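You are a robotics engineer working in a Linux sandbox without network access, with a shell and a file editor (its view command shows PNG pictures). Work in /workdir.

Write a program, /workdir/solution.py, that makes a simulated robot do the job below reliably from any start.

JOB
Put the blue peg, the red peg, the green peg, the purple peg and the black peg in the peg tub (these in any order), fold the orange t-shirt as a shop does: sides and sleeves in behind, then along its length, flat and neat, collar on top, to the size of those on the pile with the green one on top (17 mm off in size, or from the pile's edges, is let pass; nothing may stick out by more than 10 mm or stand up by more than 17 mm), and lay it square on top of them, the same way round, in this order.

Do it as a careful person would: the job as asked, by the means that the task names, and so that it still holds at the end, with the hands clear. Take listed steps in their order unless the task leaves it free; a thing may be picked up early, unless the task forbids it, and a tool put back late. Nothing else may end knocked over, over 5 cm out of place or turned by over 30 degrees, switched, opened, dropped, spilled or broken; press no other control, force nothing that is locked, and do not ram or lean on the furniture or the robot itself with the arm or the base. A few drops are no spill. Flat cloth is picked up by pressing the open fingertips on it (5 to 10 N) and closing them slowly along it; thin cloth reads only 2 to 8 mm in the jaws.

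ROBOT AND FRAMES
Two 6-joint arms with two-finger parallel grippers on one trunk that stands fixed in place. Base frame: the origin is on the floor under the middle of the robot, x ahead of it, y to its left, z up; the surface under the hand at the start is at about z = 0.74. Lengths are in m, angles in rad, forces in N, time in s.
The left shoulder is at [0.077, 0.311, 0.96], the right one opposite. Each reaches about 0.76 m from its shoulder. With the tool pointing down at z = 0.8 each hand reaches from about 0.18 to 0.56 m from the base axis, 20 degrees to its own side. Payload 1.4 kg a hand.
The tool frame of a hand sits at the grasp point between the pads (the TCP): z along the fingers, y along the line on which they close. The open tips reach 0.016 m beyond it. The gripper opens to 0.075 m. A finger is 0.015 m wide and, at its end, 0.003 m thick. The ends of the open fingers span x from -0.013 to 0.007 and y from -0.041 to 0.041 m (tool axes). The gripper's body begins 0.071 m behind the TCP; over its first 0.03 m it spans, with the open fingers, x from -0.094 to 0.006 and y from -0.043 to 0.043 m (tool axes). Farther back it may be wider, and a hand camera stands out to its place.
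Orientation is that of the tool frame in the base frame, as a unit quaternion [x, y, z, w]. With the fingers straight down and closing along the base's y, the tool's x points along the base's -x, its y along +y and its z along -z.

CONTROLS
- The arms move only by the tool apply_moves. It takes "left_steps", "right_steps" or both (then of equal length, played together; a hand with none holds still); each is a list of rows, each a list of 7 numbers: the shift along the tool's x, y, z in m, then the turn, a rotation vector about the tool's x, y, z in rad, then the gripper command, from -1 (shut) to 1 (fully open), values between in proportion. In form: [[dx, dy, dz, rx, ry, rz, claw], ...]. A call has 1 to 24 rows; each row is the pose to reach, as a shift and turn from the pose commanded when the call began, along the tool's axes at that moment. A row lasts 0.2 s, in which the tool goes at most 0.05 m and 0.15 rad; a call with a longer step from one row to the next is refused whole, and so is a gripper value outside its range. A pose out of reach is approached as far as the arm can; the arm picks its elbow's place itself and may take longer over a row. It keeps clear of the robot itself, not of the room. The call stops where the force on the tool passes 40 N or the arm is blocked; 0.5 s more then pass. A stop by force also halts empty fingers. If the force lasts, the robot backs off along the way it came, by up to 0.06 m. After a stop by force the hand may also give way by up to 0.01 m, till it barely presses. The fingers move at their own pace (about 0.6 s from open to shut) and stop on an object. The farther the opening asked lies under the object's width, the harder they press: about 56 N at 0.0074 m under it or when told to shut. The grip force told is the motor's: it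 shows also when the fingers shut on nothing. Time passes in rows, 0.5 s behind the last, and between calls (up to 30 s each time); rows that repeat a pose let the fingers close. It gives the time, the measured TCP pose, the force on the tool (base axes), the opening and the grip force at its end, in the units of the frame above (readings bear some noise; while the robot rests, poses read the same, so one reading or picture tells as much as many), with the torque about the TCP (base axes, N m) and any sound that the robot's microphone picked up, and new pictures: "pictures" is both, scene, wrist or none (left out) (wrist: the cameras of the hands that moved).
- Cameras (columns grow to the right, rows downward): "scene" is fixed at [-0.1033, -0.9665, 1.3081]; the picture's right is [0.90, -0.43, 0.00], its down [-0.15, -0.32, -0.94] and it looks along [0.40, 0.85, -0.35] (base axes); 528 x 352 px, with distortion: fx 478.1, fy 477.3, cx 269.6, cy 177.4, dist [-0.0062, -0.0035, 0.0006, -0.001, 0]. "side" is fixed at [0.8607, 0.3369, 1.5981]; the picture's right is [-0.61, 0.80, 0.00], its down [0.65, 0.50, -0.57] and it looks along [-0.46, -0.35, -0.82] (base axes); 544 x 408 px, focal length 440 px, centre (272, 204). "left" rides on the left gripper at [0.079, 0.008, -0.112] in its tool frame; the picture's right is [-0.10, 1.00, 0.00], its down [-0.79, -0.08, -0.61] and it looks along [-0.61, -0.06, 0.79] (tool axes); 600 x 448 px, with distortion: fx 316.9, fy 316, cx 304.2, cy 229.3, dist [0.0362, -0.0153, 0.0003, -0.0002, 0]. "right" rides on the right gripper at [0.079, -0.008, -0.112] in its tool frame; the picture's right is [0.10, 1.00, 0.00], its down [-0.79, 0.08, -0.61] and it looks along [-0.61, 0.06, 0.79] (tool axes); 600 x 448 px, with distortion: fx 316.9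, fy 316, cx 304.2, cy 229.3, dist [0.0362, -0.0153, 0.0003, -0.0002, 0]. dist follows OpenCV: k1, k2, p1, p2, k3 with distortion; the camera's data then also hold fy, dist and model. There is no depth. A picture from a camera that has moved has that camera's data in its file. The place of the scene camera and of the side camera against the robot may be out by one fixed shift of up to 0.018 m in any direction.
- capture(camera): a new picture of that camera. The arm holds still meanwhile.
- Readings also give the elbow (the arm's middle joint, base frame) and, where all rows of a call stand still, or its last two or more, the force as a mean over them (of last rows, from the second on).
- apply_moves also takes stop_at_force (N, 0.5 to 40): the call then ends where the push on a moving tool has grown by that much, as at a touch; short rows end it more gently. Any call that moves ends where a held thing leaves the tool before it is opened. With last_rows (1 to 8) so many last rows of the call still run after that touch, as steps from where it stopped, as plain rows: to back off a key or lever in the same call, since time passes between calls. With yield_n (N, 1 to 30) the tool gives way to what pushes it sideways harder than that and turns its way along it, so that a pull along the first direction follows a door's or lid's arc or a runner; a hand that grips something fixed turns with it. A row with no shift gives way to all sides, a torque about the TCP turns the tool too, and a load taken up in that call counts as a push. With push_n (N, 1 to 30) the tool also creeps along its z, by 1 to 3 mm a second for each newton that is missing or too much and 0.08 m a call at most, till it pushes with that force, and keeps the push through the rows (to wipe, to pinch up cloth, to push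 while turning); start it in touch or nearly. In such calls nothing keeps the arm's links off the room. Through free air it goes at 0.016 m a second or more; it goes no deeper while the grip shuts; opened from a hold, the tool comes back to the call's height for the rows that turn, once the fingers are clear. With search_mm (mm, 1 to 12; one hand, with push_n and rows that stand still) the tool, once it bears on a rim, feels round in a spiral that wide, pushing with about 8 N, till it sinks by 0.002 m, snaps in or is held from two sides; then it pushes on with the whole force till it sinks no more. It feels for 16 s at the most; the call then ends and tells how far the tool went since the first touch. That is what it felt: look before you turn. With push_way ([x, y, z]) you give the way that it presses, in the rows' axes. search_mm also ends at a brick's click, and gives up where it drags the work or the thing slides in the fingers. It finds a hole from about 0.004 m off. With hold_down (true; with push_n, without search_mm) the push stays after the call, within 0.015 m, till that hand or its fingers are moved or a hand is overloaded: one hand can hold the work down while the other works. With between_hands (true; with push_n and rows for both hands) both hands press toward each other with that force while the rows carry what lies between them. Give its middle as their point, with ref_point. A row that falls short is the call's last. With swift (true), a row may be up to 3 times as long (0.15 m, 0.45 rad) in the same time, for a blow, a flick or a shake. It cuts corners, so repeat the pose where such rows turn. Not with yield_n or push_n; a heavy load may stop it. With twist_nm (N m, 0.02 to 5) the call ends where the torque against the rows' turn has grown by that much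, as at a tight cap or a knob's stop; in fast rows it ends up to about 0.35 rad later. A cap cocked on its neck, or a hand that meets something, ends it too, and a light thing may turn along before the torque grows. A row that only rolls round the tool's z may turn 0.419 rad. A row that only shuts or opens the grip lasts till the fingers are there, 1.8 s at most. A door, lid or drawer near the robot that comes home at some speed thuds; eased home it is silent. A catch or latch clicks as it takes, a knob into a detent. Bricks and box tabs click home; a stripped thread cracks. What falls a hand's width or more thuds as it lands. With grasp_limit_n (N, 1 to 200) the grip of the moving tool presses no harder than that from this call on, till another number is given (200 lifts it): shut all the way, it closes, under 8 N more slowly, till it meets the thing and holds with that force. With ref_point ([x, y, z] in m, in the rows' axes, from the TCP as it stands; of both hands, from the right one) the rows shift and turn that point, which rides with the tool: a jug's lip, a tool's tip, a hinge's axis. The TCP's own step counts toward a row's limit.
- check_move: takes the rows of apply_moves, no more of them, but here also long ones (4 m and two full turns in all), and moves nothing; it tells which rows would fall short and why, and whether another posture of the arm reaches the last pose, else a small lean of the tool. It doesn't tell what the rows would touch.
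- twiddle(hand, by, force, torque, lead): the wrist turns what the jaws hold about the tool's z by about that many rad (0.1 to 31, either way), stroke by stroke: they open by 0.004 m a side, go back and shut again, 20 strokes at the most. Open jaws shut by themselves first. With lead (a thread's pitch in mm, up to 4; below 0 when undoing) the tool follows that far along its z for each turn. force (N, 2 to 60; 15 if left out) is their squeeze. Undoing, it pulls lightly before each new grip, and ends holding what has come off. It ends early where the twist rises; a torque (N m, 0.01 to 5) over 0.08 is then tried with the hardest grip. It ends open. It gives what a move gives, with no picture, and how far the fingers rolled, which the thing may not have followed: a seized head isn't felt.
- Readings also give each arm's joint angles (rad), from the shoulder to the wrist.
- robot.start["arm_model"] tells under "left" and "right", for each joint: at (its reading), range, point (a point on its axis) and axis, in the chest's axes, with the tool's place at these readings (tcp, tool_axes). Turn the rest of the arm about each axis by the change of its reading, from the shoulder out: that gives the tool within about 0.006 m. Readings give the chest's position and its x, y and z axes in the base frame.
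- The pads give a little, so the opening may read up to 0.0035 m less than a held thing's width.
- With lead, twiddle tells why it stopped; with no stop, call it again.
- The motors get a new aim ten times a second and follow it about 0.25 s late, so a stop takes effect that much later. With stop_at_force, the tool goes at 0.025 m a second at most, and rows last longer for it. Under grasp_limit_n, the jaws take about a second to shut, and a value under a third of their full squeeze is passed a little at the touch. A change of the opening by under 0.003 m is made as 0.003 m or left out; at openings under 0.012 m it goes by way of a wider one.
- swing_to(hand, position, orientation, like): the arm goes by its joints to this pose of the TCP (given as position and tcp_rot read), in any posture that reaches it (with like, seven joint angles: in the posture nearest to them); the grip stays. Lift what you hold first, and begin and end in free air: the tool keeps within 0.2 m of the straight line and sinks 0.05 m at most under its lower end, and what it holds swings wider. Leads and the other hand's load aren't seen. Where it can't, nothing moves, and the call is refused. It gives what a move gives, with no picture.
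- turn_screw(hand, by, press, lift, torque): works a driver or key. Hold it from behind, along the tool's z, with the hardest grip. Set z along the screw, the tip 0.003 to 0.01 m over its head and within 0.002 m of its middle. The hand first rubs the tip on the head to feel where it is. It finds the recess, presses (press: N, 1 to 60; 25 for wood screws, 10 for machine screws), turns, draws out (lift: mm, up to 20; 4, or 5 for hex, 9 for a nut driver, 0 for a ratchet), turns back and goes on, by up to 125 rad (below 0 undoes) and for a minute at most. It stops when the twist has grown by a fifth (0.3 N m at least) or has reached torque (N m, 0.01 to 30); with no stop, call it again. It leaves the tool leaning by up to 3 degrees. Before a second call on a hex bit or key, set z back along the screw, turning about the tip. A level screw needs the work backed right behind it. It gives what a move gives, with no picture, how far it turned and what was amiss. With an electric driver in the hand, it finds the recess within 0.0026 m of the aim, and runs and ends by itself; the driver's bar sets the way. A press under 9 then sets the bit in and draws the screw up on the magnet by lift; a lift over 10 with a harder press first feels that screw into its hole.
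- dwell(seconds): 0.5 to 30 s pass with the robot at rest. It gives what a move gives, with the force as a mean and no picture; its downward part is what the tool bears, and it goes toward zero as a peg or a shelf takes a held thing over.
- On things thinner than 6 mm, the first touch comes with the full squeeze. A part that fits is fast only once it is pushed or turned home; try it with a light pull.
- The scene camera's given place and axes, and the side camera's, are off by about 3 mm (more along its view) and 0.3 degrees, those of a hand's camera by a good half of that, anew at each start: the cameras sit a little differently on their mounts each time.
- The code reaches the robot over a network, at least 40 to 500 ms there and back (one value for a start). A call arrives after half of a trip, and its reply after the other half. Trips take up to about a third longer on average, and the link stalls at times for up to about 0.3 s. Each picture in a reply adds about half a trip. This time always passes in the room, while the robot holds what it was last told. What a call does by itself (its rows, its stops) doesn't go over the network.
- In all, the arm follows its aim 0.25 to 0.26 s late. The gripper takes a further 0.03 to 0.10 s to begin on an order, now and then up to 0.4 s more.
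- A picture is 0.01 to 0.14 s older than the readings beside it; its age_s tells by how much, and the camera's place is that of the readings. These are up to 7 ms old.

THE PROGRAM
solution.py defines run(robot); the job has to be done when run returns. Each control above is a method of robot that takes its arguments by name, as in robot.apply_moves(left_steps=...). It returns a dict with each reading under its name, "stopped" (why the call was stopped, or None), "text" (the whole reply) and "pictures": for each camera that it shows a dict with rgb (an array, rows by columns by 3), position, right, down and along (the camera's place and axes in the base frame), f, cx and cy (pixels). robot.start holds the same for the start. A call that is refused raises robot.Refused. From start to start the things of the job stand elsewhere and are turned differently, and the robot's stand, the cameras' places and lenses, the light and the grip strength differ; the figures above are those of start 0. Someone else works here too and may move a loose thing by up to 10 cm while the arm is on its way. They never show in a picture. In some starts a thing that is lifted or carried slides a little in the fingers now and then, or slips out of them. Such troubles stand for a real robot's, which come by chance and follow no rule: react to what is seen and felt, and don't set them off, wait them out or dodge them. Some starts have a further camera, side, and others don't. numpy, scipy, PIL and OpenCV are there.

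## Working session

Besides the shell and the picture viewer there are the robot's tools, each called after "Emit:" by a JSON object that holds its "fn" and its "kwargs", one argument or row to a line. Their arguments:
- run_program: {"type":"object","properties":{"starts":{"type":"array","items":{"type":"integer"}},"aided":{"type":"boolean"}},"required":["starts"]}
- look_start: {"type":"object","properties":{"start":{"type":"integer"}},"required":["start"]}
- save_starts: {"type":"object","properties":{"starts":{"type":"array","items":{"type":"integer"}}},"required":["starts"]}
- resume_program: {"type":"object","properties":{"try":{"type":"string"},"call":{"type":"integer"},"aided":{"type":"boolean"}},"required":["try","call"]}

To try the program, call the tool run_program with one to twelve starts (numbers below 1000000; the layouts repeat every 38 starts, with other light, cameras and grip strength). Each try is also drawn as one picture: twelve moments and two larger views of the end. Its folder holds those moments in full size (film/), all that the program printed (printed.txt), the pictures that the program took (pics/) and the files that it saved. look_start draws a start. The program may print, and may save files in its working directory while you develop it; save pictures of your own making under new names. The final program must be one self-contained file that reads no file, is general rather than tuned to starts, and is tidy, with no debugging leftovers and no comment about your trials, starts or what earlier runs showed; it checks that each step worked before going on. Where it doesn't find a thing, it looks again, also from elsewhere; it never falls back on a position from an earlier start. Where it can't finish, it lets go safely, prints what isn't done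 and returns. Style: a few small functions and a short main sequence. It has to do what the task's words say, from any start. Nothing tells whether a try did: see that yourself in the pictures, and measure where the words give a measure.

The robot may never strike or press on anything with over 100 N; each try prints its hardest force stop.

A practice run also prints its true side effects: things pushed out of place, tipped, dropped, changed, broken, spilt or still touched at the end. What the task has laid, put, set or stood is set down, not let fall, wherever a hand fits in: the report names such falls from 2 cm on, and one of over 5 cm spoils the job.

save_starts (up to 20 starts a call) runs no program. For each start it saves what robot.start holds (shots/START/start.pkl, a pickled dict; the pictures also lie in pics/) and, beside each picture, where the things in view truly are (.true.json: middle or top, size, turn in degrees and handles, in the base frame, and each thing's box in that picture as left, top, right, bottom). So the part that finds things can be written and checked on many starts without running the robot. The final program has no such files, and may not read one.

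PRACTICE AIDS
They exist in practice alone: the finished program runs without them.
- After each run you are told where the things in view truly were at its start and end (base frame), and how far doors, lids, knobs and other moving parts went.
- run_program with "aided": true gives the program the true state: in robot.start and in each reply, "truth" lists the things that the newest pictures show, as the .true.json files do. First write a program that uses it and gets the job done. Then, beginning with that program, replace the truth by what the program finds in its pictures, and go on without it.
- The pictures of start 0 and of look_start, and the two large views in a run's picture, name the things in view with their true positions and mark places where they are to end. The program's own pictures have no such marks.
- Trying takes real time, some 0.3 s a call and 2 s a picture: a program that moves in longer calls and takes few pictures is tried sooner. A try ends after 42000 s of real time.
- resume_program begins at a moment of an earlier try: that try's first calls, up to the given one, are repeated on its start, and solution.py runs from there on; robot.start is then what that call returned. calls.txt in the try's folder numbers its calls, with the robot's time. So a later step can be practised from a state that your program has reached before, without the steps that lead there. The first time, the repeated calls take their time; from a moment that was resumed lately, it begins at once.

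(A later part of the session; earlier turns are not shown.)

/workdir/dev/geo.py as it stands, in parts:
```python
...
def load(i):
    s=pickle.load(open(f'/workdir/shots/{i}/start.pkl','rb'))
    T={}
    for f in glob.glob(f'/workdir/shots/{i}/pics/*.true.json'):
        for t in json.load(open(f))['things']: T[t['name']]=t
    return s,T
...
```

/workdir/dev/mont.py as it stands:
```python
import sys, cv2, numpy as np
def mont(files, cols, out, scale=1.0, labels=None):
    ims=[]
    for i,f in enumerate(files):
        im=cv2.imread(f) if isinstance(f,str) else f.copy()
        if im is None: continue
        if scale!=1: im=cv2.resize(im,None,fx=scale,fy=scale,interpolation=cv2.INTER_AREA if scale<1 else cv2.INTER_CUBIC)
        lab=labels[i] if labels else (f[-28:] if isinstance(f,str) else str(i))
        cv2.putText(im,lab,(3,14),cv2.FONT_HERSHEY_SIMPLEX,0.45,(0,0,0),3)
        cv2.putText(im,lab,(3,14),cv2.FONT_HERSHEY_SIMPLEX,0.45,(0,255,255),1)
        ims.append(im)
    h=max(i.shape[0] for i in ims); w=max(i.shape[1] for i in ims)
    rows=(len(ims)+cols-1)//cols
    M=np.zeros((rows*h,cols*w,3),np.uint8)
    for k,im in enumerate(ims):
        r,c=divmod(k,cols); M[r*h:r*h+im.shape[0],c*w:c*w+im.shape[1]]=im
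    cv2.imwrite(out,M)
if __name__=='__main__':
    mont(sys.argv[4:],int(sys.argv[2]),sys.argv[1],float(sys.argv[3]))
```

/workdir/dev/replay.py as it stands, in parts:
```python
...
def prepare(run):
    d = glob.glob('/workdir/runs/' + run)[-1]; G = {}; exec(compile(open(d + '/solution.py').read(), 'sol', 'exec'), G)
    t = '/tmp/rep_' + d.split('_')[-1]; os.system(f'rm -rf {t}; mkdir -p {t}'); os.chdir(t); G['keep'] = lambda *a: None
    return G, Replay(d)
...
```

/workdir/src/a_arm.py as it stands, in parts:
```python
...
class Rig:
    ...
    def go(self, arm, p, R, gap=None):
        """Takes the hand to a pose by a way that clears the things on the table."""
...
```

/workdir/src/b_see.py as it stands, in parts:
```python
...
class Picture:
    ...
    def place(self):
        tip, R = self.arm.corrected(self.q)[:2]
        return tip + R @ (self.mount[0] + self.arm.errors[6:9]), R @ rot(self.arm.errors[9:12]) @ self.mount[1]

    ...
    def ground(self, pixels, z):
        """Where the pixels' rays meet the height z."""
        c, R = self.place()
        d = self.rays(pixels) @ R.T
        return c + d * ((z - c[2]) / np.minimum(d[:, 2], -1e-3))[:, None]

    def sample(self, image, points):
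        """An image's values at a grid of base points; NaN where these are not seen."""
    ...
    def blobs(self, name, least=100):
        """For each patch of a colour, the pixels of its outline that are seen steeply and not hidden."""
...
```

```bash
cd /workdir; python3 - <<'E'
import pickle,glob,re,numpy as np
for d in sorted(glob.glob('runs/0*')):
    try: st,log=pickle.load(open(d+'/log.pkl','rb'))
    except Exception as e: continue
    last={}; shut={'left':-9,'right':-9}; R=st
    for i,l in enumerate(log):
        if not isinstance(l[2],dict): break
        r=l[2]
        if 'left_position' in r: R=r
        for t in r.get('truth',[]):
            c=np.array(t.get('centre',t.get('top')))
            if t['name'] in last and 'orange' not in t['name']:
                j,c0=last[t['name']]
                if np.linalg.norm((c-c0)[:2])>0.02 and abs(c[2]-c0[2])<0.003 and c[2]<0.775 and ('peg' not in t['name'] or 'tub' in t['name'] or c[2]<0.7495) and '014' not in d:
                    print(d[5:],t['name'],j,i+1,c0,c,'L',R['left_position'],'R',R['right_position'])
            last[t['name']]=i+1,c
E
grep -B3 -A1 "left the tool" runs/006_start150/dev.txt runs/006_start226/dev.txt | cut -c1-190
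```

```text
008_start11 red peg 113 114 [ 0.458 -0.078  0.748] [ 0.478 -0.09   0.748] L [0.4598, -0.1017, 0.7701] R [0.275, -0.4144, 1.0131]
008_start21 peg tub 49 50 [0.618 0.227 0.77 ] [0.644 0.22  0.77 ] L [0.6467, 0.1973, 0.8051] R [0.2693, -0.4232, 1.0178]
008_start33 red peg 69 70 [0.306 0.086 0.748] [0.29  0.102 0.749] L [0.2856, 0.101, 0.7539] R [0.279, -0.4146, 1.0124]
013_start17 folded green t-shirt 227 228 [ 0.498 -0.701  0.771] [ 0.469 -0.713  0.771] L [0.2725, 0.304, 1.0112] R [0.3662, -0.7562, 0.8325]
013_start17 folded cream t-shirt 227 228 [ 0.496 -0.699  0.75 ] [ 0.468 -0.71   0.75 ] L [0.2725, 0.304, 1.0112] R [0.3662, -0.7562, 0.8325]
013_start25 folded green t-shirt 252 253 [ 0.534 -0.609  0.771] [ 0.528 -0.633  0.771] L [0.2752, 0.3084, 1.0103] R [0.4737, -0.729, 0.8058]
013_start25 folded cream t-shirt 252 253 [ 0.53 -0.61  0.75] [ 0.523 -0.635  0.75 ] L [0.2752, 0.3084, 1.0103] R [0.4737, -0.729, 0.8058]
013_start33 folded green t-shirt 251 252 [ 0.41  -0.765  0.771] [ 0.375 -0.776  0.771] L [0.2721, 0.3007, 1.0117] R [0.2968, -0.7974, 0.8307]
013_start33 folded cream t-shirt 251 252 [ 0.408 -0.763  0.75 ] [ 0.373 -0.774  0.75 ] L [0.2721, 0.3007, 1.0117] R [0.2968, -0.7974, 0.8307]
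013_start35 folded green t-shirt 248 249 [ 0.506 -0.605  0.771] [ 0.473 -0.629  0.771] L [0.2775, 0.3065, 1.0167] R [0.3775, -0.6882, 0.8219]
013_start35 folded cream t-shirt 248 249 [ 0.504 -0.603  0.75 ] [ 0.472 -0.628  0.75 ] L [0.2775, 0.3065, 1.0167] R [0.3775, -0.6882, 0.8219]
runs/006_start150/dev.txt-[ 15.5|  44] #10 hover r tip [ 0.2568 -0.3458  0.7564] err [-8.  -0.4 -0.6] [-0.   1.5 -0.4] F [0.3 0.  2.1] open 0.0262
runs/006_start150/dev.txt-[ 17.0|  83] #11 touch r tip [ 0.2589 -0.3449  0.7417] err [-6.   0.4 -0.3] [-0.   1.  -0.2] F [ 0.  -0.5  9.3] open 0.0262
runs/006_start150/dev.txt-[ 23.6| 460] #13 shut r tip [ 0.2594 -0.3419  0.7415] err [-5.4  3.5 -0.5] [ 0.9  0.8 -0.2] F [ 0.7 -0.4 11.3] open 0.0023
runs/006_start150/dev.txt:[ 26.5| 572] STOPPED 15 stopped in row 9 (right hand): the held thing left the tool; the commanded pose is now the measured one
runs/006_start150/dev.txt-[ 26.5| 572] #15 laid r tip [ 0.2565 -0.2354  0.7514] err [0. 0. 0.] [0. 0. 0.] F [-1.4 -1.5  2.3] open 0.0
--
runs/006_start226/dev.txt-[ 15.5|  46] #10 hover r tip [ 0.4535 -0.3407  0.7565] err [-3.7 -0.2 -0.5] [-0.2  0.7 -0.6] F [ 0.1 -0.2  2. ] open 0.0265
runs/006_start226/dev.txt-[ 17.0|  78] #11 touch r tip [ 0.456  -0.3413  0.7411] err [-1.1 -0.8 -0.9] [-0.2  0.1  0.5] F [-0.1  0.2  7.3] open 0.0264
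runs/006_start226/dev.txt-[ 23.3| 431] #13 shut r tip [ 0.4563 -0.3383  0.741 ] err [-0.8  2.2 -1. ] [ 1.  -0.   0.4] F [-0.1  0.7  9.7] open 0.0019
runs/006_start226/dev.txt:[ 25.4| 508] STOPPED 15 stopped in row 5 (right hand): the held thing left the tool; the commanded pose is now the measured one
runs/006_start226/dev.txt-[ 25.4| 508] #15 laid r tip [ 0.4522 -0.2963  0.777 ] err [0. 0. 0.] [0. 0. 0.] F [-0.7 -0.1 -2.4] open 0.0
```

```bash
cd /workdir; cat > dev/r8.py <<'E'
import sys; sys.path.insert(0,'/workdir/dev'); from replay import *
G,rb=prepare(sys.argv[1]); sp=G['see_pile']; got=[]
def s2(pic):
    r=sp(pic)
    if r is not None:
        got.append(1)
        if len(got)==2:
            pose=r[0]; P=G['local'](pose,pic.ground(max(pic.blobs('green',1500),key=len),0.772)); lo,hi=np.percentile(P,[1,99],axis=0)
            g=[t for t in rb.log[rb.i-1][2]['truth'] if 'green t' in t['name']][0]
            print(sys.argv[1],(lo*1e3).round(),(hi*1e3).round(),'size',((hi-lo)*1e3).round(),'truth at',(G['local'](pose,g['centre'])*1e3).round(),'cam',(G['local'](pose,pic.place()[0])*1e3).round())
            u,v=np.meshgrid(np.arange(0.15,-0.15,-0.001),np.arange(0.13,-0.13,-0.001),indexing='ij'); Q=G['placed'](pose,np.stack([u,v],-1),0.772)
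            im=np.nan_to_num(np.dstack([pic.sample(pic.colour[...,k],Q) for k in (2,1,0)])*215).clip(0,255).astype(np.uint8)
            B=G['local'](pose,G['placed']((*g['centre'][:2],np.radians(g['yaw']+90)),G['CORNERS']*[0.229,0.189]))
            cv2.polylines(im,[np.int32(np.c_[0.13-B[:,1],0.15-B[:,0]]*1e3)],True,(0,0,255),1); cv2.imwrite('/tmp/pile_%s.png'%sys.argv[1],im); raise Done
    return r
G['see_pile']=s2; go(G,rb)
E
(for s in 0 1 10 11 17 21; do python3 dev/r8.py 013_start$s; done & for s in 24 25 27 33 34 35; do python3 dev/r8.py 013_start$s; done; wait); python3 dev/mont.py dev/a.png 4 1 /tmp/pile_013_start{1,11,21,27}.png
```

```text
013_start24 [-107.  -92.] [117.  90.] size [224. 183.] truth at [11.  1.] cam [-242.  141.]
013_start0 [-106.  -92.] [116.  90.] size [222. 183.] truth at [12. -0.] cam [-234.  115.]
013_start1 [-104.  -90.] [114.  91.] size [218. 181.] truth at [ 3. -4.] cam [-133.   22.]
013_start25 [-105.  -93.] [114.  91.] size [220. 184.] truth at [8. 7.] cam [-120.  282.]
013_start10 [-105.  -92.] [115.  91.] size [221. 183.] truth at [7. 6.] cam [-118.  224.]
013_start27 [-105.  -91.] [114.  89.] size [219. 181.] truth at [3. 7.] cam [-163.  134.]
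013_start33 [-106.  -92.] [117.  91.] size [223. 183.] truth at [10.  5.] cam [-201.  157.]
013_start11 [-107.  -93.] [116.  91.] size [224. 184.] truth at [13. 11.] cam [-294.  167.]
013_start34 [-106.  -92.] [116.  92.] size [222. 184.] truth at [10.  0.] cam [-154.   53.]
013_start17 [-106.  -92.] [116.  90.] size [221. 182.] truth at [9. 2.] cam [-204.  114.]
013_start35 [-106.  -92.] [116.  90.] size [222. 182.] truth at [ 7. -1.] cam [-195.  124.]
013_start21 [-104.  -91.] [115.  89.] size [220. 180.] truth at [8. 3.] cam [-144.   75.]
```

View /workdir/dev/a.png

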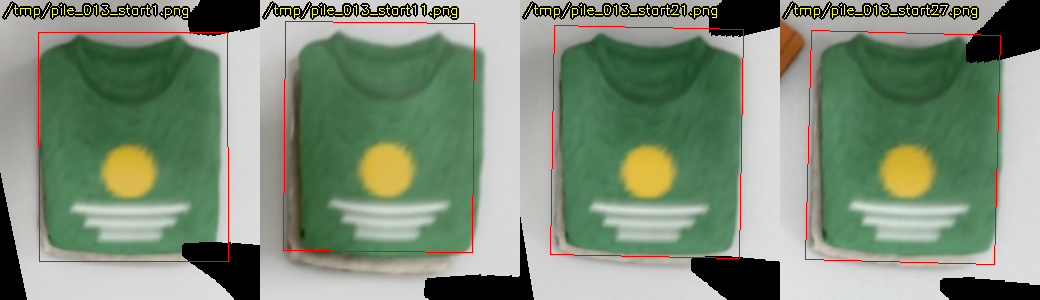

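```bash
cd /workdir && wc -l src/*.py dev/*.py && cat build.sh && cat src/a_arm.py
```

```text
   318 src/a_arm.py
   244 src/b_see.py
   292 src/c_cloth.py
   166 src/c_pegs.py
   335 dev/base.py
    25 dev/c1.py
    25 dev/c2.py
    31 dev/c3.py
    10 dev/c4.py
    17 dev/c5.py
    66 dev/cal.py
    13 dev/dry.py
    23 dev/e1.py
    21 dev/e2.py
    70 dev/fake.py
    30 dev/geo.py
    63 dev/harness.py
    26 dev/kin.py
    30 dev/kin0.py
    10 dev/lay.py
    31 dev/ld.py
    60 dev/lib0.py
     8 dev/m.py
    19 dev/mont.py
     6 dev/plot.py
     9 dev/r1.py
    14 dev/r2.py
     7 dev/r3.py
    24 dev/r4.py
     7 dev/r5.py
    30 dev/r6.py
    17 dev/r7.py
    16 dev/r8.py
    24 dev/replay.py
    15 dev/t1.py
    35 dev/t2.py
    14 dev/t3.py
    19 dev/t4.py
    14 dev/t5.py
    14 dev/t6.py
    17 dev/t7.py
     5 dev/t8.py
    40 dev/x1.py
    21 dev/x2.py
    22 dev/x3.py
    15 dev/x4.py
    19 dev/x5.py
    14 dev/x6.py
    65 dev/x7.py
    23 dev/x_common.py
  2439 total
cat src/a_arm.py src/b_see.py src/c_pegs.py $2 dev/harness.py dev/$1.py > solution.py
from functools import cached_property
from itertools import product

import cv2
import numpy as np
from scipy.optimize import least_squares
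from scipy.spatial.transform import Rotation

rad = np.radians
UP = np.array([0.0, 0.0, 1.0])
TABLE = 0.74
TRAVEL = 0.85                                   # fingertips at this height clear everything on the table
OPEN = 0.075
TIP = np.array([-0.003, 0.0, 0.016])            # middle of the fingertips, from the TCP
EYE = np.array([0.082, 0.0, -0.128])            # hand camera, from the fingertips
WRIST = np.array([-0.041, 0.0, -0.1823])        # where the last two axes meet, from the fingertips
HAND = np.array([EYE, [0.045, 0, -0.14], WRIST, [0, 0.055, -0.1], [0, -0.055, -0.1], [-0.08, 0.04, -0.1], [-0.08, -0.04, -0.1]])
BULK = np.array([0.028, 0.015, 0.045, 0.018, 0.018, 0.018, 0.018])     # radii of balls round the hand's points
LINKS = 0.264, 0.2522, 0.0739                   # upper arm, forearm and wrist
CROOK = 0.2402                                  # the elbow's reading when the arm is straight
JOINTS = [0, 1, 3, 4, 5, 6]                     # the readings that belong to real joints
DEAD_BAND = rad([0.3, 1.25, 1.05, 1.25, 0.75, 1.05])   # how far friction makes each joint trail
STIFFNESS = np.array([80.0, 80.0, 80.0, 10.0, 10.0, 10.0])


class Failed(Exception):
    """A step that cannot be finished."""


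# ---------------------------------------------------------------- geometry

def rot(v):
    return cv2.Rodrigues(np.asarray(v, float))[0]


def rotvec(R):
    return Rotation.from_matrix(R).as_rotvec()


def heading(a):
    return np.array([np.cos(a), np.sin(a), 0.0])


def angle(v):
    return np.arctan2(v[1], v[0])


def wrap(a, period=2 * np.pi):
    return (a + period / 2) % period - period / 2


def at(p, z):
    return np.array([p[0], p[1], z])


def blend(R0, R1, share):
    return R0 @ rot(share * rotvec(R0.T @ R1))


def pointing(yaw, tilt=0.0, side=0.0, spin=0.0):
    """Fingers down, closing across the heading yaw. Tilt swings the tips along it, side to its left,
    and spin turns the hand to the left about its fingers."""
    return rot(yaw * UP) @ rot([side, 0, 0]) @ rot([0, -tilt, 0]) @ rot(spin * UP) @ np.diag([-1.0, 1.0, -1.0])


def placed(pose, points, z=TABLE):
    """Points given in the frame of a pose (x, y, yaw), in the base frame."""
    points = np.asarray(points, float)
    return at(pose, z) + points[..., :1] * heading(pose[2]) + points[..., 1:2] * heading(pose[2] + np.pi / 2)


def local(pose, points):
    """Base points in the frame of a pose: along its heading, and to the left of it."""
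    d = np.asarray(points)[..., :2] - np.asarray(pose[:2])
    return np.stack([d @ heading(pose[2])[:2], d @ heading(pose[2] + np.pi / 2)[:2]], -1)


def box_distance(points, pose, size, top):
    """How far points are from a box that stands on the table."""
    beyond = np.c_[np.abs(local(pose, points)) - np.asarray(size) / 2, points[:, 2] - top]
    return np.linalg.norm(np.maximum(beyond, 0), axis=1)


# ---------------------------------------------------------------- arms

class Arm:
    """Kinematics and planning of one arm. Poses are those of the fingertips; planned steps wait in a queue."""

    def __init__(self, start, name, obstacles):
        model, chest = start["arm_model"][name], np.array(start["chest position"])
        self.name, self.obstacles = name, obstacles
        self.home = np.array(model["at"])[JOINTS]
        self.limits = np.array(model["range"])[JOINTS]
        self.limits[2] = 0.3, 2.9
        self.points = np.array(model["point"])[JOINTS] + chest
        self.axes = np.array(model["axis"])[JOINTS]
        self.axes /= np.linalg.norm(self.axes, axis=1, keepdims=True)
        self.tcp = np.array(model["tcp"]) + chest
        self.frame = Rotation.from_matrix(np.array(model["tool_axes"]).T).as_matrix()
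        self.errors, self.shift = np.zeros(15), np.zeros(3)
        self.usual = self.solve(at(self.points[0] + [0.36, 0, 0], TABLE), pointing(0))
        self.white = table_colour(start["pictures"][name]["rgb"])
        self.read(start)
        self.sync()
        self.gap = OPEN

    def read(self, reply):
        self.q = np.array(reply[self.name + "_joint angles"])[JOINTS]
        self.opening = reply[self.name + "_opening"]
        self.reading = (np.array(reply[self.name + "_position"]),
                        Rotation.from_quat(reply[self.name + "_tcp_rot"]).as_matrix())

    def sync(self):
        """Plans on from where the arm is, as the robot does after a stop."""
        self.command, self.aim, self.wanted = self.reading, self.q, self.q
        self.trail, self.bias, self.queue = np.zeros(6), np.zeros(6), []

    def correct(self, errors):
        """Takes joint offsets (6), the camera's mount (6) and the fingertips' error in the usual posture (3)."""
        self.errors = errors
        self.shift = self.chain(self.usual)[0] - self.chain(self.usual + errors[:6])[0] + errors[12:]

    def chain(self, q):
        """Fingertip position and orientation as the robot reckons them, and how each joint raises the tips."""
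        R, t, points, axes = np.eye(3), np.zeros(3), np.empty((6, 3)), np.empty((6, 3))
        for j in range(6):
            points[j], axes[j] = R @ self.points[j] + t, R @ self.axes[j]
            turn = rot(self.axes[j] * (q[j] - self.home[j]))
            t = t + R @ (self.points[j] - turn @ self.points[j])
            R = R @ turn
        tip = R @ (self.tcp + self.frame @ TIP) + t
        return tip, R @ self.frame, axes[:, 0] * (tip - points)[:, 1] - axes[:, 1] * (tip - points)[:, 0]

    def corrected(self, q):
        tip, R, _ = self.chain(q + self.errors[:6])
        return tip + self.shift, R

    def pose(self):
        return self.corrected(self.q)

    def goal(self):
        return self.corrected(self.aim)

    def bearing(self, p):
        return angle(np.asarray(p)[:2] - self.points[0, :2])

    def span(self, p):
        return np.linalg.norm(np.asarray(p)[:2] - self.points[0, :2])

    def solve(self, p, R, margin=0.03):
        """Joint angles for a pose, or None if it is out of reach."""
        wrist, (upper, fore, last) = p - self.shift + R @ WRIST, LINKS
        waist = self.bearing(wrist)
        R = rot(-waist * UP) @ R
        pitch, sway = np.arctan2(R[0, 2], R[2, 2]) % (2 * np.pi), -np.arcsin(R[1, 2])
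        out = self.span(wrist) - self.span(self.points[1]) - last * np.sin(pitch)
        up = wrist[2] - self.points[1, 2] - last * np.cos(pitch)
        elbow = np.arccos(np.clip((out ** 2 + up ** 2 - upper ** 2 - fore ** 2) / (2 * upper * fore), -1, 1))
        shoulder = np.arctan2(out, up) - np.arctan2(fore * np.sin(elbow), upper + fore * np.cos(elbow))
        roll = angle((rot([0, pitch, 0]) @ rot([sway, 0, 0])).T @ R[:, 0])
        waist, sway, roll = np.sign(self.axes[0, 2]) * np.array([waist, sway, roll])
        q = np.array([waist, shoulder, elbow + CROOK, pitch - shoulder - elbow - CROOK, sway + np.pi / 2, roll]) - self.errors[:6]
        inside = (q > self.limits[:, 0] + margin) & (q < self.limits[:, 1] - margin)
        return q if inside.all() and elbow > 4 * margin else None

    def clear(self, p, R):
        """Whether the hand's body and camera keep off the table, the trunk and the known things."""
        balls = p + HAND @ R.T
        gaps = [box_distance(balls, *box) for box in self.obstacles.values()]
        return (np.min([balls[:, 2] - TABLE, *gaps], 0) > BULK).all()

    def reaches(self, p, R):
        return self.solve(p, R, margin=0.08) is not None and self.clear(p, R)

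    def step(self, p, R, gap=None, press=0.0):
        """Plans one step; at the end of its reach the hand leans outward."""
        for lean in rad(np.arange(0, 31, 2)):
            q = self.solve(p, rot(lean * heading(self.bearing(p) - np.pi / 2)) @ R, margin=0.05)
            if q is not None:
                self.aim = q
                return self.stay(1, gap, press)
        raise Failed(f"the place {np.round(p, 2)} is out of the {self.name} arm's reach")

    def stay(self, count=1, gap=None, press=0.0):
        self.gap = self.gap if gap is None else gap
        self.queue += [(self.aim, self.gap, press)] * count
        return self

    def line(self, p, R=None, gap=None, press=0.0, pace=0.03):
        """Plans a straight line from the last planned pose."""
        p0, R0 = self.goal()
        turn = rotvec(R0.T @ (R0 if R is None else R))
        count = int(max(np.linalg.norm(p - p0) / pace, np.linalg.norm(turn) / 0.11) - 0.01) + 1
        for s in np.arange(1, count + 1) / count:
            self.step(p0 + s * (p - p0), R0 @ rot(s * turn), gap, press)
        return self

    def swing(self, p, R, gap=None, pace=0.04):
        """Plans a way through joint space that neither sags nor comes near the trunk."""
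        q0, q1, p0 = self.aim, self.solve(p, R), self.goal()[0]
        if q1 is None:
            return self.step(p, R)
        self.bias = np.zeros(6)
        count = int(max(np.linalg.norm(p - p0), np.abs(q1 - q0).max() * 0.3) / pace) + 1
        for s in np.arange(1, count) / count:
            self.aim = q0 + s * (q1 - q0)
            tip, frame = self.goal()
            tip[2] = max(tip[2], p0[2] + s * (p[2] - p0[2]))
            places = [tip + out * heading(self.bearing(tip)) for out in np.arange(0, 0.15, 0.005)]
            places = [c for c in places if self.clear(c, frame)][:1]
            if places and self.solve(places[0], frame) is not None:
                self.aim = self.solve(places[0], frame)
            self.stay(1, gap)
        return self.step(p, R, gap)

    def above(self, p, R):
        """A place over p at travelling height, drawn back or out as far as the arm needs."""
        places = [at(p, max(p[2], TRAVEL)) + out * heading(self.bearing(p)) for out in sorted(np.arange(-0.1, 0.1, 0.01), key=abs)]
        return next((c for c in places if self.reaches(c, R)), p)

    def trim(self):
        """Changes the joints' lead so that those that came to rest off their aim go on to it, or back."""
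        error, lead = self.aim - self.q, DEAD_BAND * self.trail + self.bias
        pull = self.aim + lead - self.q
        off = np.abs(error) > rad([0.1, 0.15, 0.15, 0.3, 0.3, 0.6])
        lead = np.where(off, np.where(error * pull > 0, lead + error, -0.6 * pull), lead)
        self.trail = np.where(off, np.sign(error), self.trail)
        self.bias = np.clip(lead - DEAD_BAND * self.trail, -rad(2), rad(2))
        return self.stay()

    def order(self, q, gap, press):
        """The TCP command for a step; it leads the joints by their friction and adds the wanted downward push."""
        self.trail = np.clip(self.trail + (q - self.wanted) / rad(0.25), -1, 1)
        self.wanted = q
        lead = DEAD_BAND * self.trail + self.bias - press * self.chain(q)[2] / STIFFNESS
        tip, R, _ = self.chain(np.clip(q + lead, self.limits[:, 0] + 0.005, self.limits[:, 1] - 0.005))
        return tip - R @ TIP, R, 2 * gap / OPEN - 1


class Rig:
    """Both arms and their cameras."""

    def __init__(self, robot):
        self.robot = robot
        self.obstacles = {"trunk": ((0, 0, 0), (0.33, 0.95), 0.85), "shoulders": ((0, 0, 0), (0.24, 0.9), 1.05)}
        self.left, self.right = self.arms = [Arm(robot.start, name, self.obstacles) for name in ("left", "right")]

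    def read(self, reply):
        for arm in self.arms:
            arm.read(reply)
        return reply

    def rows(self, arms):
        """Empties the arms' queues into rows of commands, one for each arm, that are short enough to play."""
        rows = [[(*arm.command, None) for arm in arms]]
        for i in range(max(len(arm.queue) for arm in arms)):
            pairs = [(last, arm.order(*arm.queue[min(i, len(arm.queue) - 1)])) for arm, last in zip(arms, rows[-1])]
            count = 1 + int(max(max(np.linalg.norm(b[0] - a[0]) / 0.049, np.linalg.norm(rotvec(a[1].T @ b[1])) / 0.148)
                                for a, b in pairs))
            for s in np.arange(1, count + 1) / count:
                rows.append([(a[0] + s * (b[0] - a[0]), blend(a[1], b[1], s), b[2]) for a, b in pairs])
        for arm in arms:
            arm.queue = []
        return rows[1:]

    def play(self):
        """Plays what is planned for both arms together; tells whether it ran to its end."""
        arms = [arm for arm in self.arms if arm.queue]
        rows = self.rows(arms) if arms else []
        while rows:
            part, rows, call = rows[:24], rows[24:], {}
            for k, arm in enumerate(arms):
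                p0, R0 = arm.command
                call[arm.name + "_steps"] = [[*(R0.T @ (p - p0)).tolist(), *rotvec(R0.T @ R).tolist(), float(claw)]
                                             for p, R, claw in (row[k] for row in part)]
                arm.command = part[-1][k][:2]
            reply = self.read(self.robot.apply_moves(**call))
            if reply["stopped"] or "out of reach" in reply["text"]:
                for arm in arms:
                    arm.sync()
                return False
        return True

    def settle(self, *arms, within=0.002):
        """Plays the plan and works off what friction has left of the way, with the hands in free air."""
        done = self.play()
        for _ in range(3):
            for arm in arms:
                if done and np.linalg.norm(arm.pose()[0] - arm.goal()[0]) > within:
                    arm.trim()
            done = done and self.play()
        return done

    def go(self, arm, p, R, gap=None):
        """Takes the hand to a pose by a way that clears the things on the table."""
        if arm.goal()[0][2] < TRAVEL - 0.01:
            arm.line(arm.above(*arm.goal()), pace=0.04)
        arm.swing(arm.above(p, R), R, gap)
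        if p[2] < TRAVEL:
            arm.line(p)
        return self.play() and np.linalg.norm(arm.pose()[0] - p) < 0.03

    def park(self, arm):
        self.go(arm, np.array([0.28, 0.3 if arm is self.left else -0.42, 1.0]), pointing(0, rad(5)), OPEN)

    def look(self, arm):
        return Picture(self.robot.capture(camera=arm.name)["pictures"][arm.name], arm)

    def overlook(self, arm, target, height, yaw):
        """A picture of a place from as straight above as the arm can, the picture's down about along yaw."""
        out = arm.bearing(target)
        for back, share in sorted(product(np.arange(-0.2, 0.5, 0.025), (0, 0.3, 0.6)), key=lambda w: abs(w[0]) + 0.2 * w[1]):
            R = rot(-np.arctan2(back, height) * heading(out + np.pi / 2)) @ pointing(yaw + share * wrap(out - yaw), rad(-22))
            p = at(target, TABLE + height) - back * heading(out) - R @ EYE
            if arm.reaches(p, R):
                self.go(arm, p, R)
                break
        return self.look(arm)
```

```bash
cd /workdir && cat src/b_see.py
```

```text
# ---------------------------------------------------------------- seeing

def table_colour(rgb, known=None):
    """The colour of the bright plain surfaces in a picture, or the known one if it shows few of them."""
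    pixels = rgb[::3, ::3].reshape(-1, 3).astype(np.float32) + 1
    plain = pixels[(pixels.min(1) > 0.66 * pixels.max(1)) & (pixels.mean(1) > (60 if known is None else 0.6 * known.mean()))]
    if known is not None and len(plain) < 0.1 * len(pixels):
        return known
    return np.median(plain[plain.sum(1) > 0.85 * np.percentile(plain.sum(1), 90)], 0)


class Picture:
    """A picture of a hand camera. Its place follows the arm's calibration."""

    def __init__(self, data, arm):
        self.arm, self.q = arm, arm.q
        self.colour = cv2.GaussianBlur(data["rgb"].astype(np.float32), (0, 0), 0.8) / table_colour(data["rgb"], arm.white)
        self.K = np.array([[data["f"], 0, data["cx"]], [0, data.get("fy", data["f"]), data["cy"]], [0, 0, 1.0]])
        self.dist = np.array(data.get("dist", np.zeros(5)), float)
        tip, R = arm.chain(self.q)[:2]
        self.mount = R.T @ (data["position"] - tip), R.T @ np.array([data["right"], data["down"], data["along"]]).T

    def place(self):
        tip, R = self.arm.corrected(self.q)[:2]
        return tip + R @ (self.mount[0] + self.arm.errors[6:9]), R @ rot(self.arm.errors[9:12]) @ self.mount[1]

    def rays(self, pixels):
        if not len(pixels):
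            return np.zeros((0, 3))
        flat = cv2.undistortPoints(np.asarray(pixels, float).reshape(-1, 1, 2), self.K, self.dist)[:, 0]
        rays = np.c_[flat, np.ones(len(flat))]
        return rays / np.linalg.norm(rays, axis=1, keepdims=True)

    def ground(self, pixels, z):
        """Where the pixels' rays meet the height z."""
        c, R = self.place()
        d = self.rays(pixels) @ R.T
        return c + d * ((z - c[2]) / np.minimum(d[:, 2], -1e-3))[:, None]

    def sample(self, image, points):
        """An image's values at a grid of base points; NaN where these are not seen."""
        c, R = self.place()
        seen = (points - c) @ R
        flat = seen[..., :2] / np.maximum(seen[..., 2:], 1e-4)
        r2 = np.minimum((flat ** 2).sum(-1, keepdims=True), 3)
        xy = flat * (1 + self.dist[0] * r2 + self.dist[1] * r2 ** 2) * self.K.diagonal()[:2] + self.K[:2, 2]
        xy = np.clip(xy, -9, 2000).astype(np.float32)
        return cv2.remap(np.where(self.hidden, np.nan, image).astype(np.float32), xy[..., 0], xy[..., 1],
                         cv2.INTER_LINEAR, borderValue=np.nan)

    @cached_property
    def dark(self):
        _, saturation, value = self.hsv
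        return (value < 0.2) | ((value < 0.38) & (saturation < 0.45))

    @cached_property
    def hidden(self):
        """The robot's own dark parts and the picture's border."""
        labels = cv2.connectedComponents(self.dark.astype(np.uint8))[1]
        own = np.isin(labels, labels[-1][labels[-1] > 0]).astype(np.uint8)
        own[[0, -1]] = own[:, [0, -1]] = 1
        return cv2.dilate(own, np.ones((7, 7))) > 0

    @cached_property
    def hsv(self):
        return np.moveaxis(cv2.cvtColor(self.colour, cv2.COLOR_RGB2HSV), -1, 0)

    def mask(self, name):
        hue, saturation, value = self.hsv
        if name == "black":
            found = self.dark & (saturation < 0.6) & ~self.hidden
        else:
            middle, reach, least = HUES[name]
            found = (np.abs(wrap(hue - middle, 360)) < reach) & (saturation > least) & (saturation * value > 0.09)
        return cv2.morphologyEx(found.astype(np.uint8), cv2.MORPH_OPEN, np.ones((3, 3)))

    def blobs(self, name, least=100):
        """For each patch of a colour, the pixels of its outline that are seen steeply and not hidden."""
        found, across = [], np.arange(-4, 5.01, 0.5)
        for c in cv2.findContours(self.mask(name), cv2.RETR_EXTERNAL, cv2.CHAIN_APPROX_NONE)[0]:
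            if cv2.contourArea(c) < least:
                continue
            t = (np.roll(c, -3, 0) - np.roll(c, 3, 0))[:, 0]
            keep = ~self.hidden[c[:, 0, 1], c[:, 0, 0]] & t.any(1)
            keep &= (self.rays(c[:, 0]) @ self.place()[1].T)[:, 2] < -0.4
            if keep.sum() < 12:
                continue
            c, n = c[keep, 0], (np.c_[-t[:, 1], t[:, 0]] / np.linalg.norm(t + 1e-6, axis=1, keepdims=True))[keep]
            xy = (c[:, None] + n[:, None] * across[:, None]).astype(np.float32)
            v = cv2.remap(self.colour, xy[..., 0], xy[..., 1], cv2.INTER_LINEAR, borderMode=cv2.BORDER_REPLICATE)
            if name != "black":
                v = v - v.mean(2, keepdims=True)
            step = v[:, :1] - v[:, -1:]
            share = np.clip(((v - v[:, -1:]) * step).sum(2) / ((step ** 2).sum(2) + 1e-6), 0, 1)
            found.append(c + n * (across[0] - 0.25 + 0.5 * share.sum(1, keepdims=True)))
        return found

    @cached_property
    def cloth(self):
        """The outline of the orange shirt, as pixels."""
        return np.vstack([np.zeros((0, 2))] + self.blobs("orange", 1500))


HUES = {"orange": (23, 11, 0.5), "yellow": (52, 14, 0.5), "green": (135, 45, 0.2),
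        "red": (355, 14, 0.5), "blue": (215, 28, 0.4), "purple": (280, 32, 0.3)}


CORNERS = np.array([[0.5, 0.5], [0.5, -0.5], [-0.5, -0.5], [-0.5, 0.5]])
PEG, TUB, RIM = np.array([0.076, 0.022]), np.array([0.123, 0.123]), TABLE + 0.06


def hull(pixels):
    """Those of an outline's pixels that lie on its convex hull."""
    return pixels[nearest_side(pixels, cv2.convexHull(pixels.astype(np.float32))[:, 0])[1] < 1.5]


def fit_box(pic, pixels, heights, size=None):
    """Pose (x, y, yaw along its length) and size of a box that fills an outline between some heights."""
    layers = np.array([pic.ground(pixels, z)[:, :2] for z in heights])
    (x, y), sides, turn = cv2.minAreaRect((layers.mean(0) * 1000).astype(np.float32))
    guess = np.array([x / 1000, y / 1000, rad(turn + 90 * (sides[0] < sides[1])), max(sides) / 1000, min(sides) / 1000])

    def misfit(v):
        return (np.abs(local(v, layers)) - (v[3:] if size is None else np.array(size)) / 2).max(2).min(0)

    best = guess
    for scale in (0.006, 0.0015):
        best = least_squares(lambda v: np.r_[misfit(v), (v - guess) * [0.05, 0.05, 0, 0.05, 0.05]], best, loss="cauchy", f_scale=scale,
                             x_scale=[1, 1, 10, 1, 1]).x
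    return best[:3], best[3:], np.median(np.abs(misfit(best)))


# The shirt's outline as it lies open: distance from the hem, and from the middle line.
HALF = np.array([[0.0, 0.166], [0.267, 0.166], [0.2505, 0.2045], [0.3444, 0.2615], [0.4028, 0.1653],
                 [0.4424, 0.0674], [0.4536, 0.0543], [0.4428, 0.0311], [0.439, 0.0]])
OUTLINE = np.vstack([HALF, HALF[-2::-1] * [1, -1]])
CLOTH = TABLE + 0.002


def match_shirt(pics):
    """The rough pose (middle of the hem, heading to the collar) of the open shirt, and how well it fits."""
    cell = 0.005
    grid = np.stack(np.meshgrid(np.arange(-0.1, 1.2, cell), np.arange(-1.0, 0.6, cell), [CLOTH], indexing="ij"), -1)[:, :, 0]
    seen = np.sign(np.nansum([p.sample(2.0 * p.mask("orange") - 1, grid) for p in pics], 0)).astype(np.float32)
    best = 0, None
    for yaw in rad(np.arange(-40, 41, 4)):
        inside = np.zeros((160, 160), np.uint8)
        cv2.fillPoly(inside, [np.int32(placed((0.2, 0.4, yaw), OUTLINE)[:, 1::-1] / cell)], 1)
        template = 2.0 * inside - cv2.dilate(inside, np.ones((17, 17)))
        _, score, _, (col, row) = cv2.minMaxLoc(cv2.matchTemplate(seen, template.astype(np.float32), cv2.TM_CCORR))
        if score / np.abs(template).sum() > best[0]:
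            best = score / np.abs(template).sum(), np.r_[grid[row, col, :2] + [0.2, 0.4], yaw]
    return best[::-1]


def nearest_side(points, polygon):
    """For each point, the index of the nearest side of a polygon and the distance to it."""
    d = np.roll(polygon, -1, 0) - polygon
    t = np.clip(((points[:, None] - polygon) * d).sum(2) / (d * d).sum(1), 0, 1)
    gap = np.linalg.norm(points[:, None] - polygon - t[..., None] * d, axis=2)
    return gap.argmin(1), gap.min(1)


def fit_shirt(pics, shirt, arm=None, beyond=-1.0):
    """Fits the shirt's pose to its outline left of `beyond`; with an arm, also that arm's errors."""
    spread = np.r_[rad([1.0, 0.8, 1.3, 2.5, 2.0, 2.5]), [0.002] * 3, rad([0.3] * 3), [0.003] * 3]

    def misfit(x, views):
        if arm:
            arm.correct(x[3:])
        corners, out = placed(x[:3], OUTLINE, CLOTH), []
        for pic, rays, sides in views:
            c, R = pic.place()
            n = np.cross(corners - c, np.roll(corners, -1, 0) - c)
            out.append(pic.K[0, 0] * ((n / np.linalg.norm(n, axis=1, keepdims=True))[sides] * (rays @ R.T)).sum(1))
        return np.concatenate(out)

    def cost(x, views, scale):
        e = misfit(x, views)
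        return np.r_[0.3 * e / (1 + (e / scale) ** 2) ** 0.3, (x[:3] - shirt) / 0.1, x[3:] / spread[:len(x) - 3]]

    x = np.r_[shirt, arm.errors if arm else []]
    for scale in (20, 8, 3, 1.5, 1.5):
        views = []
        for pic in pics:
            points = local(x[:3], pic.ground(pic.cloth[::6], CLOTH))
            sides, gap = nearest_side(points, OUTLINE)
            keep = (gap < 0.06) & (points[:, 1] > beyond)
            views.append((pic, pic.rays(pic.cloth[::6][keep]), sides[keep]))
        if sum(len(v[1]) for v in views) < 30:
            raise Failed("too little of the shirt is seen")
        x = least_squares(cost, x, args=(views, scale), x_scale=0.01, max_nfev=6).x
    return x[:3], np.median(np.abs(misfit(x, views)))


def cloth_points(pics, frame, z=TABLE + 0.005):
    """The shirt's outline in some pictures, in a frame."""
    return local(frame, np.vstack([p.ground(p.cloth, z) for p in pics]))


def table_edge(pic, shirt):
    """The x up to which the table is seen to go on in front of the hem."""
    x = shirt[0] - np.arange(0.015, 0.2, 0.002)
    grid = np.stack(np.meshgrid(x, shirt[1] + np.arange(-0.08, 0.08, 0.005), [TABLE]), -1)[:, :, 0]
    light = np.nan_to_num(pic.sample(pic.colour.mean(2), grid))
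    ends = np.abs(light[:, 4:] - light[:, :-4]) > 0.07 * light[:, :-4]
    ends[:, -1] = True
    return np.median(x[ends.argmax(1)[light[:, 0] > 0]]) if light[:, 0].any() else x[0]


def see_pile(pic):
    """Pose (middle, heading to the collar) and size of the green shirt; its print lies away from the collar."""
    for pixels in sorted(pic.blobs("green", 1500), key=len, reverse=True):
        pose, size, error = fit_box(pic, pixels, TABLE + np.array([0.028, 0.036]))
        spots = np.stack(np.meshgrid(np.linspace(-0.4, 0.4, 60) * size[0], np.linspace(-0.35, 0.35, 30) * size[1]), -1)
        printed = pic.sample(pic.colour[..., 0] > 0.6, placed(pose, spots, TABLE + 0.04)) > 0.5
        if np.abs(size - [0.207, 0.176]).max() < 0.022 and error < 0.004 and printed.any():
            return np.r_[pose[:2], wrap(pose[2] + np.pi * (spots[printed, 0].mean() > 0))], size
    return None


def see_peg(pic, colour):
    """Pose (middle, heading along it) of a peg that lies on the table, or None."""
    found = []
    for pixels in pic.blobs(colour, 120):
        if np.ptp(pic.ground(pixels, TABLE), axis=0).max() < 0.13:
            pose, size, error = fit_box(pic, hull(pixels), TABLE + np.array([0.002, 0.008, 0.015]))
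            around = pic.sample(pic.hsv[2], placed(pose, CORNERS[None] * (PEG + 0.03)))
            if abs(size[0] - PEG[0]) < 0.016 and abs(size[1] - PEG[1]) < 0.011 and pose[0] > 0.13 and (around > 0.4).sum() > 1:
                found.append((np.abs(size - PEG).sum() + error, pose))
    return min(found, key=lambda f: f[0])[1] if found else None


def see_tub(pic):
    """Pose of the yellow tub, or None."""
    patches = [b for b in pic.blobs("yellow", 300) if np.ptp(pic.ground(b, RIM), axis=0).max() > 0.04]
    if patches:
        pixels = np.vstack(patches)[::2]
        pose, _, error = fit_box(pic, pixels, np.linspace(TABLE + 0.004, RIM, 7), TUB)
        if error < 0.003 and np.ptp(local(pose, pic.ground(pixels, RIM)), axis=0).min() > 0.09:
            return pose
    return None
```

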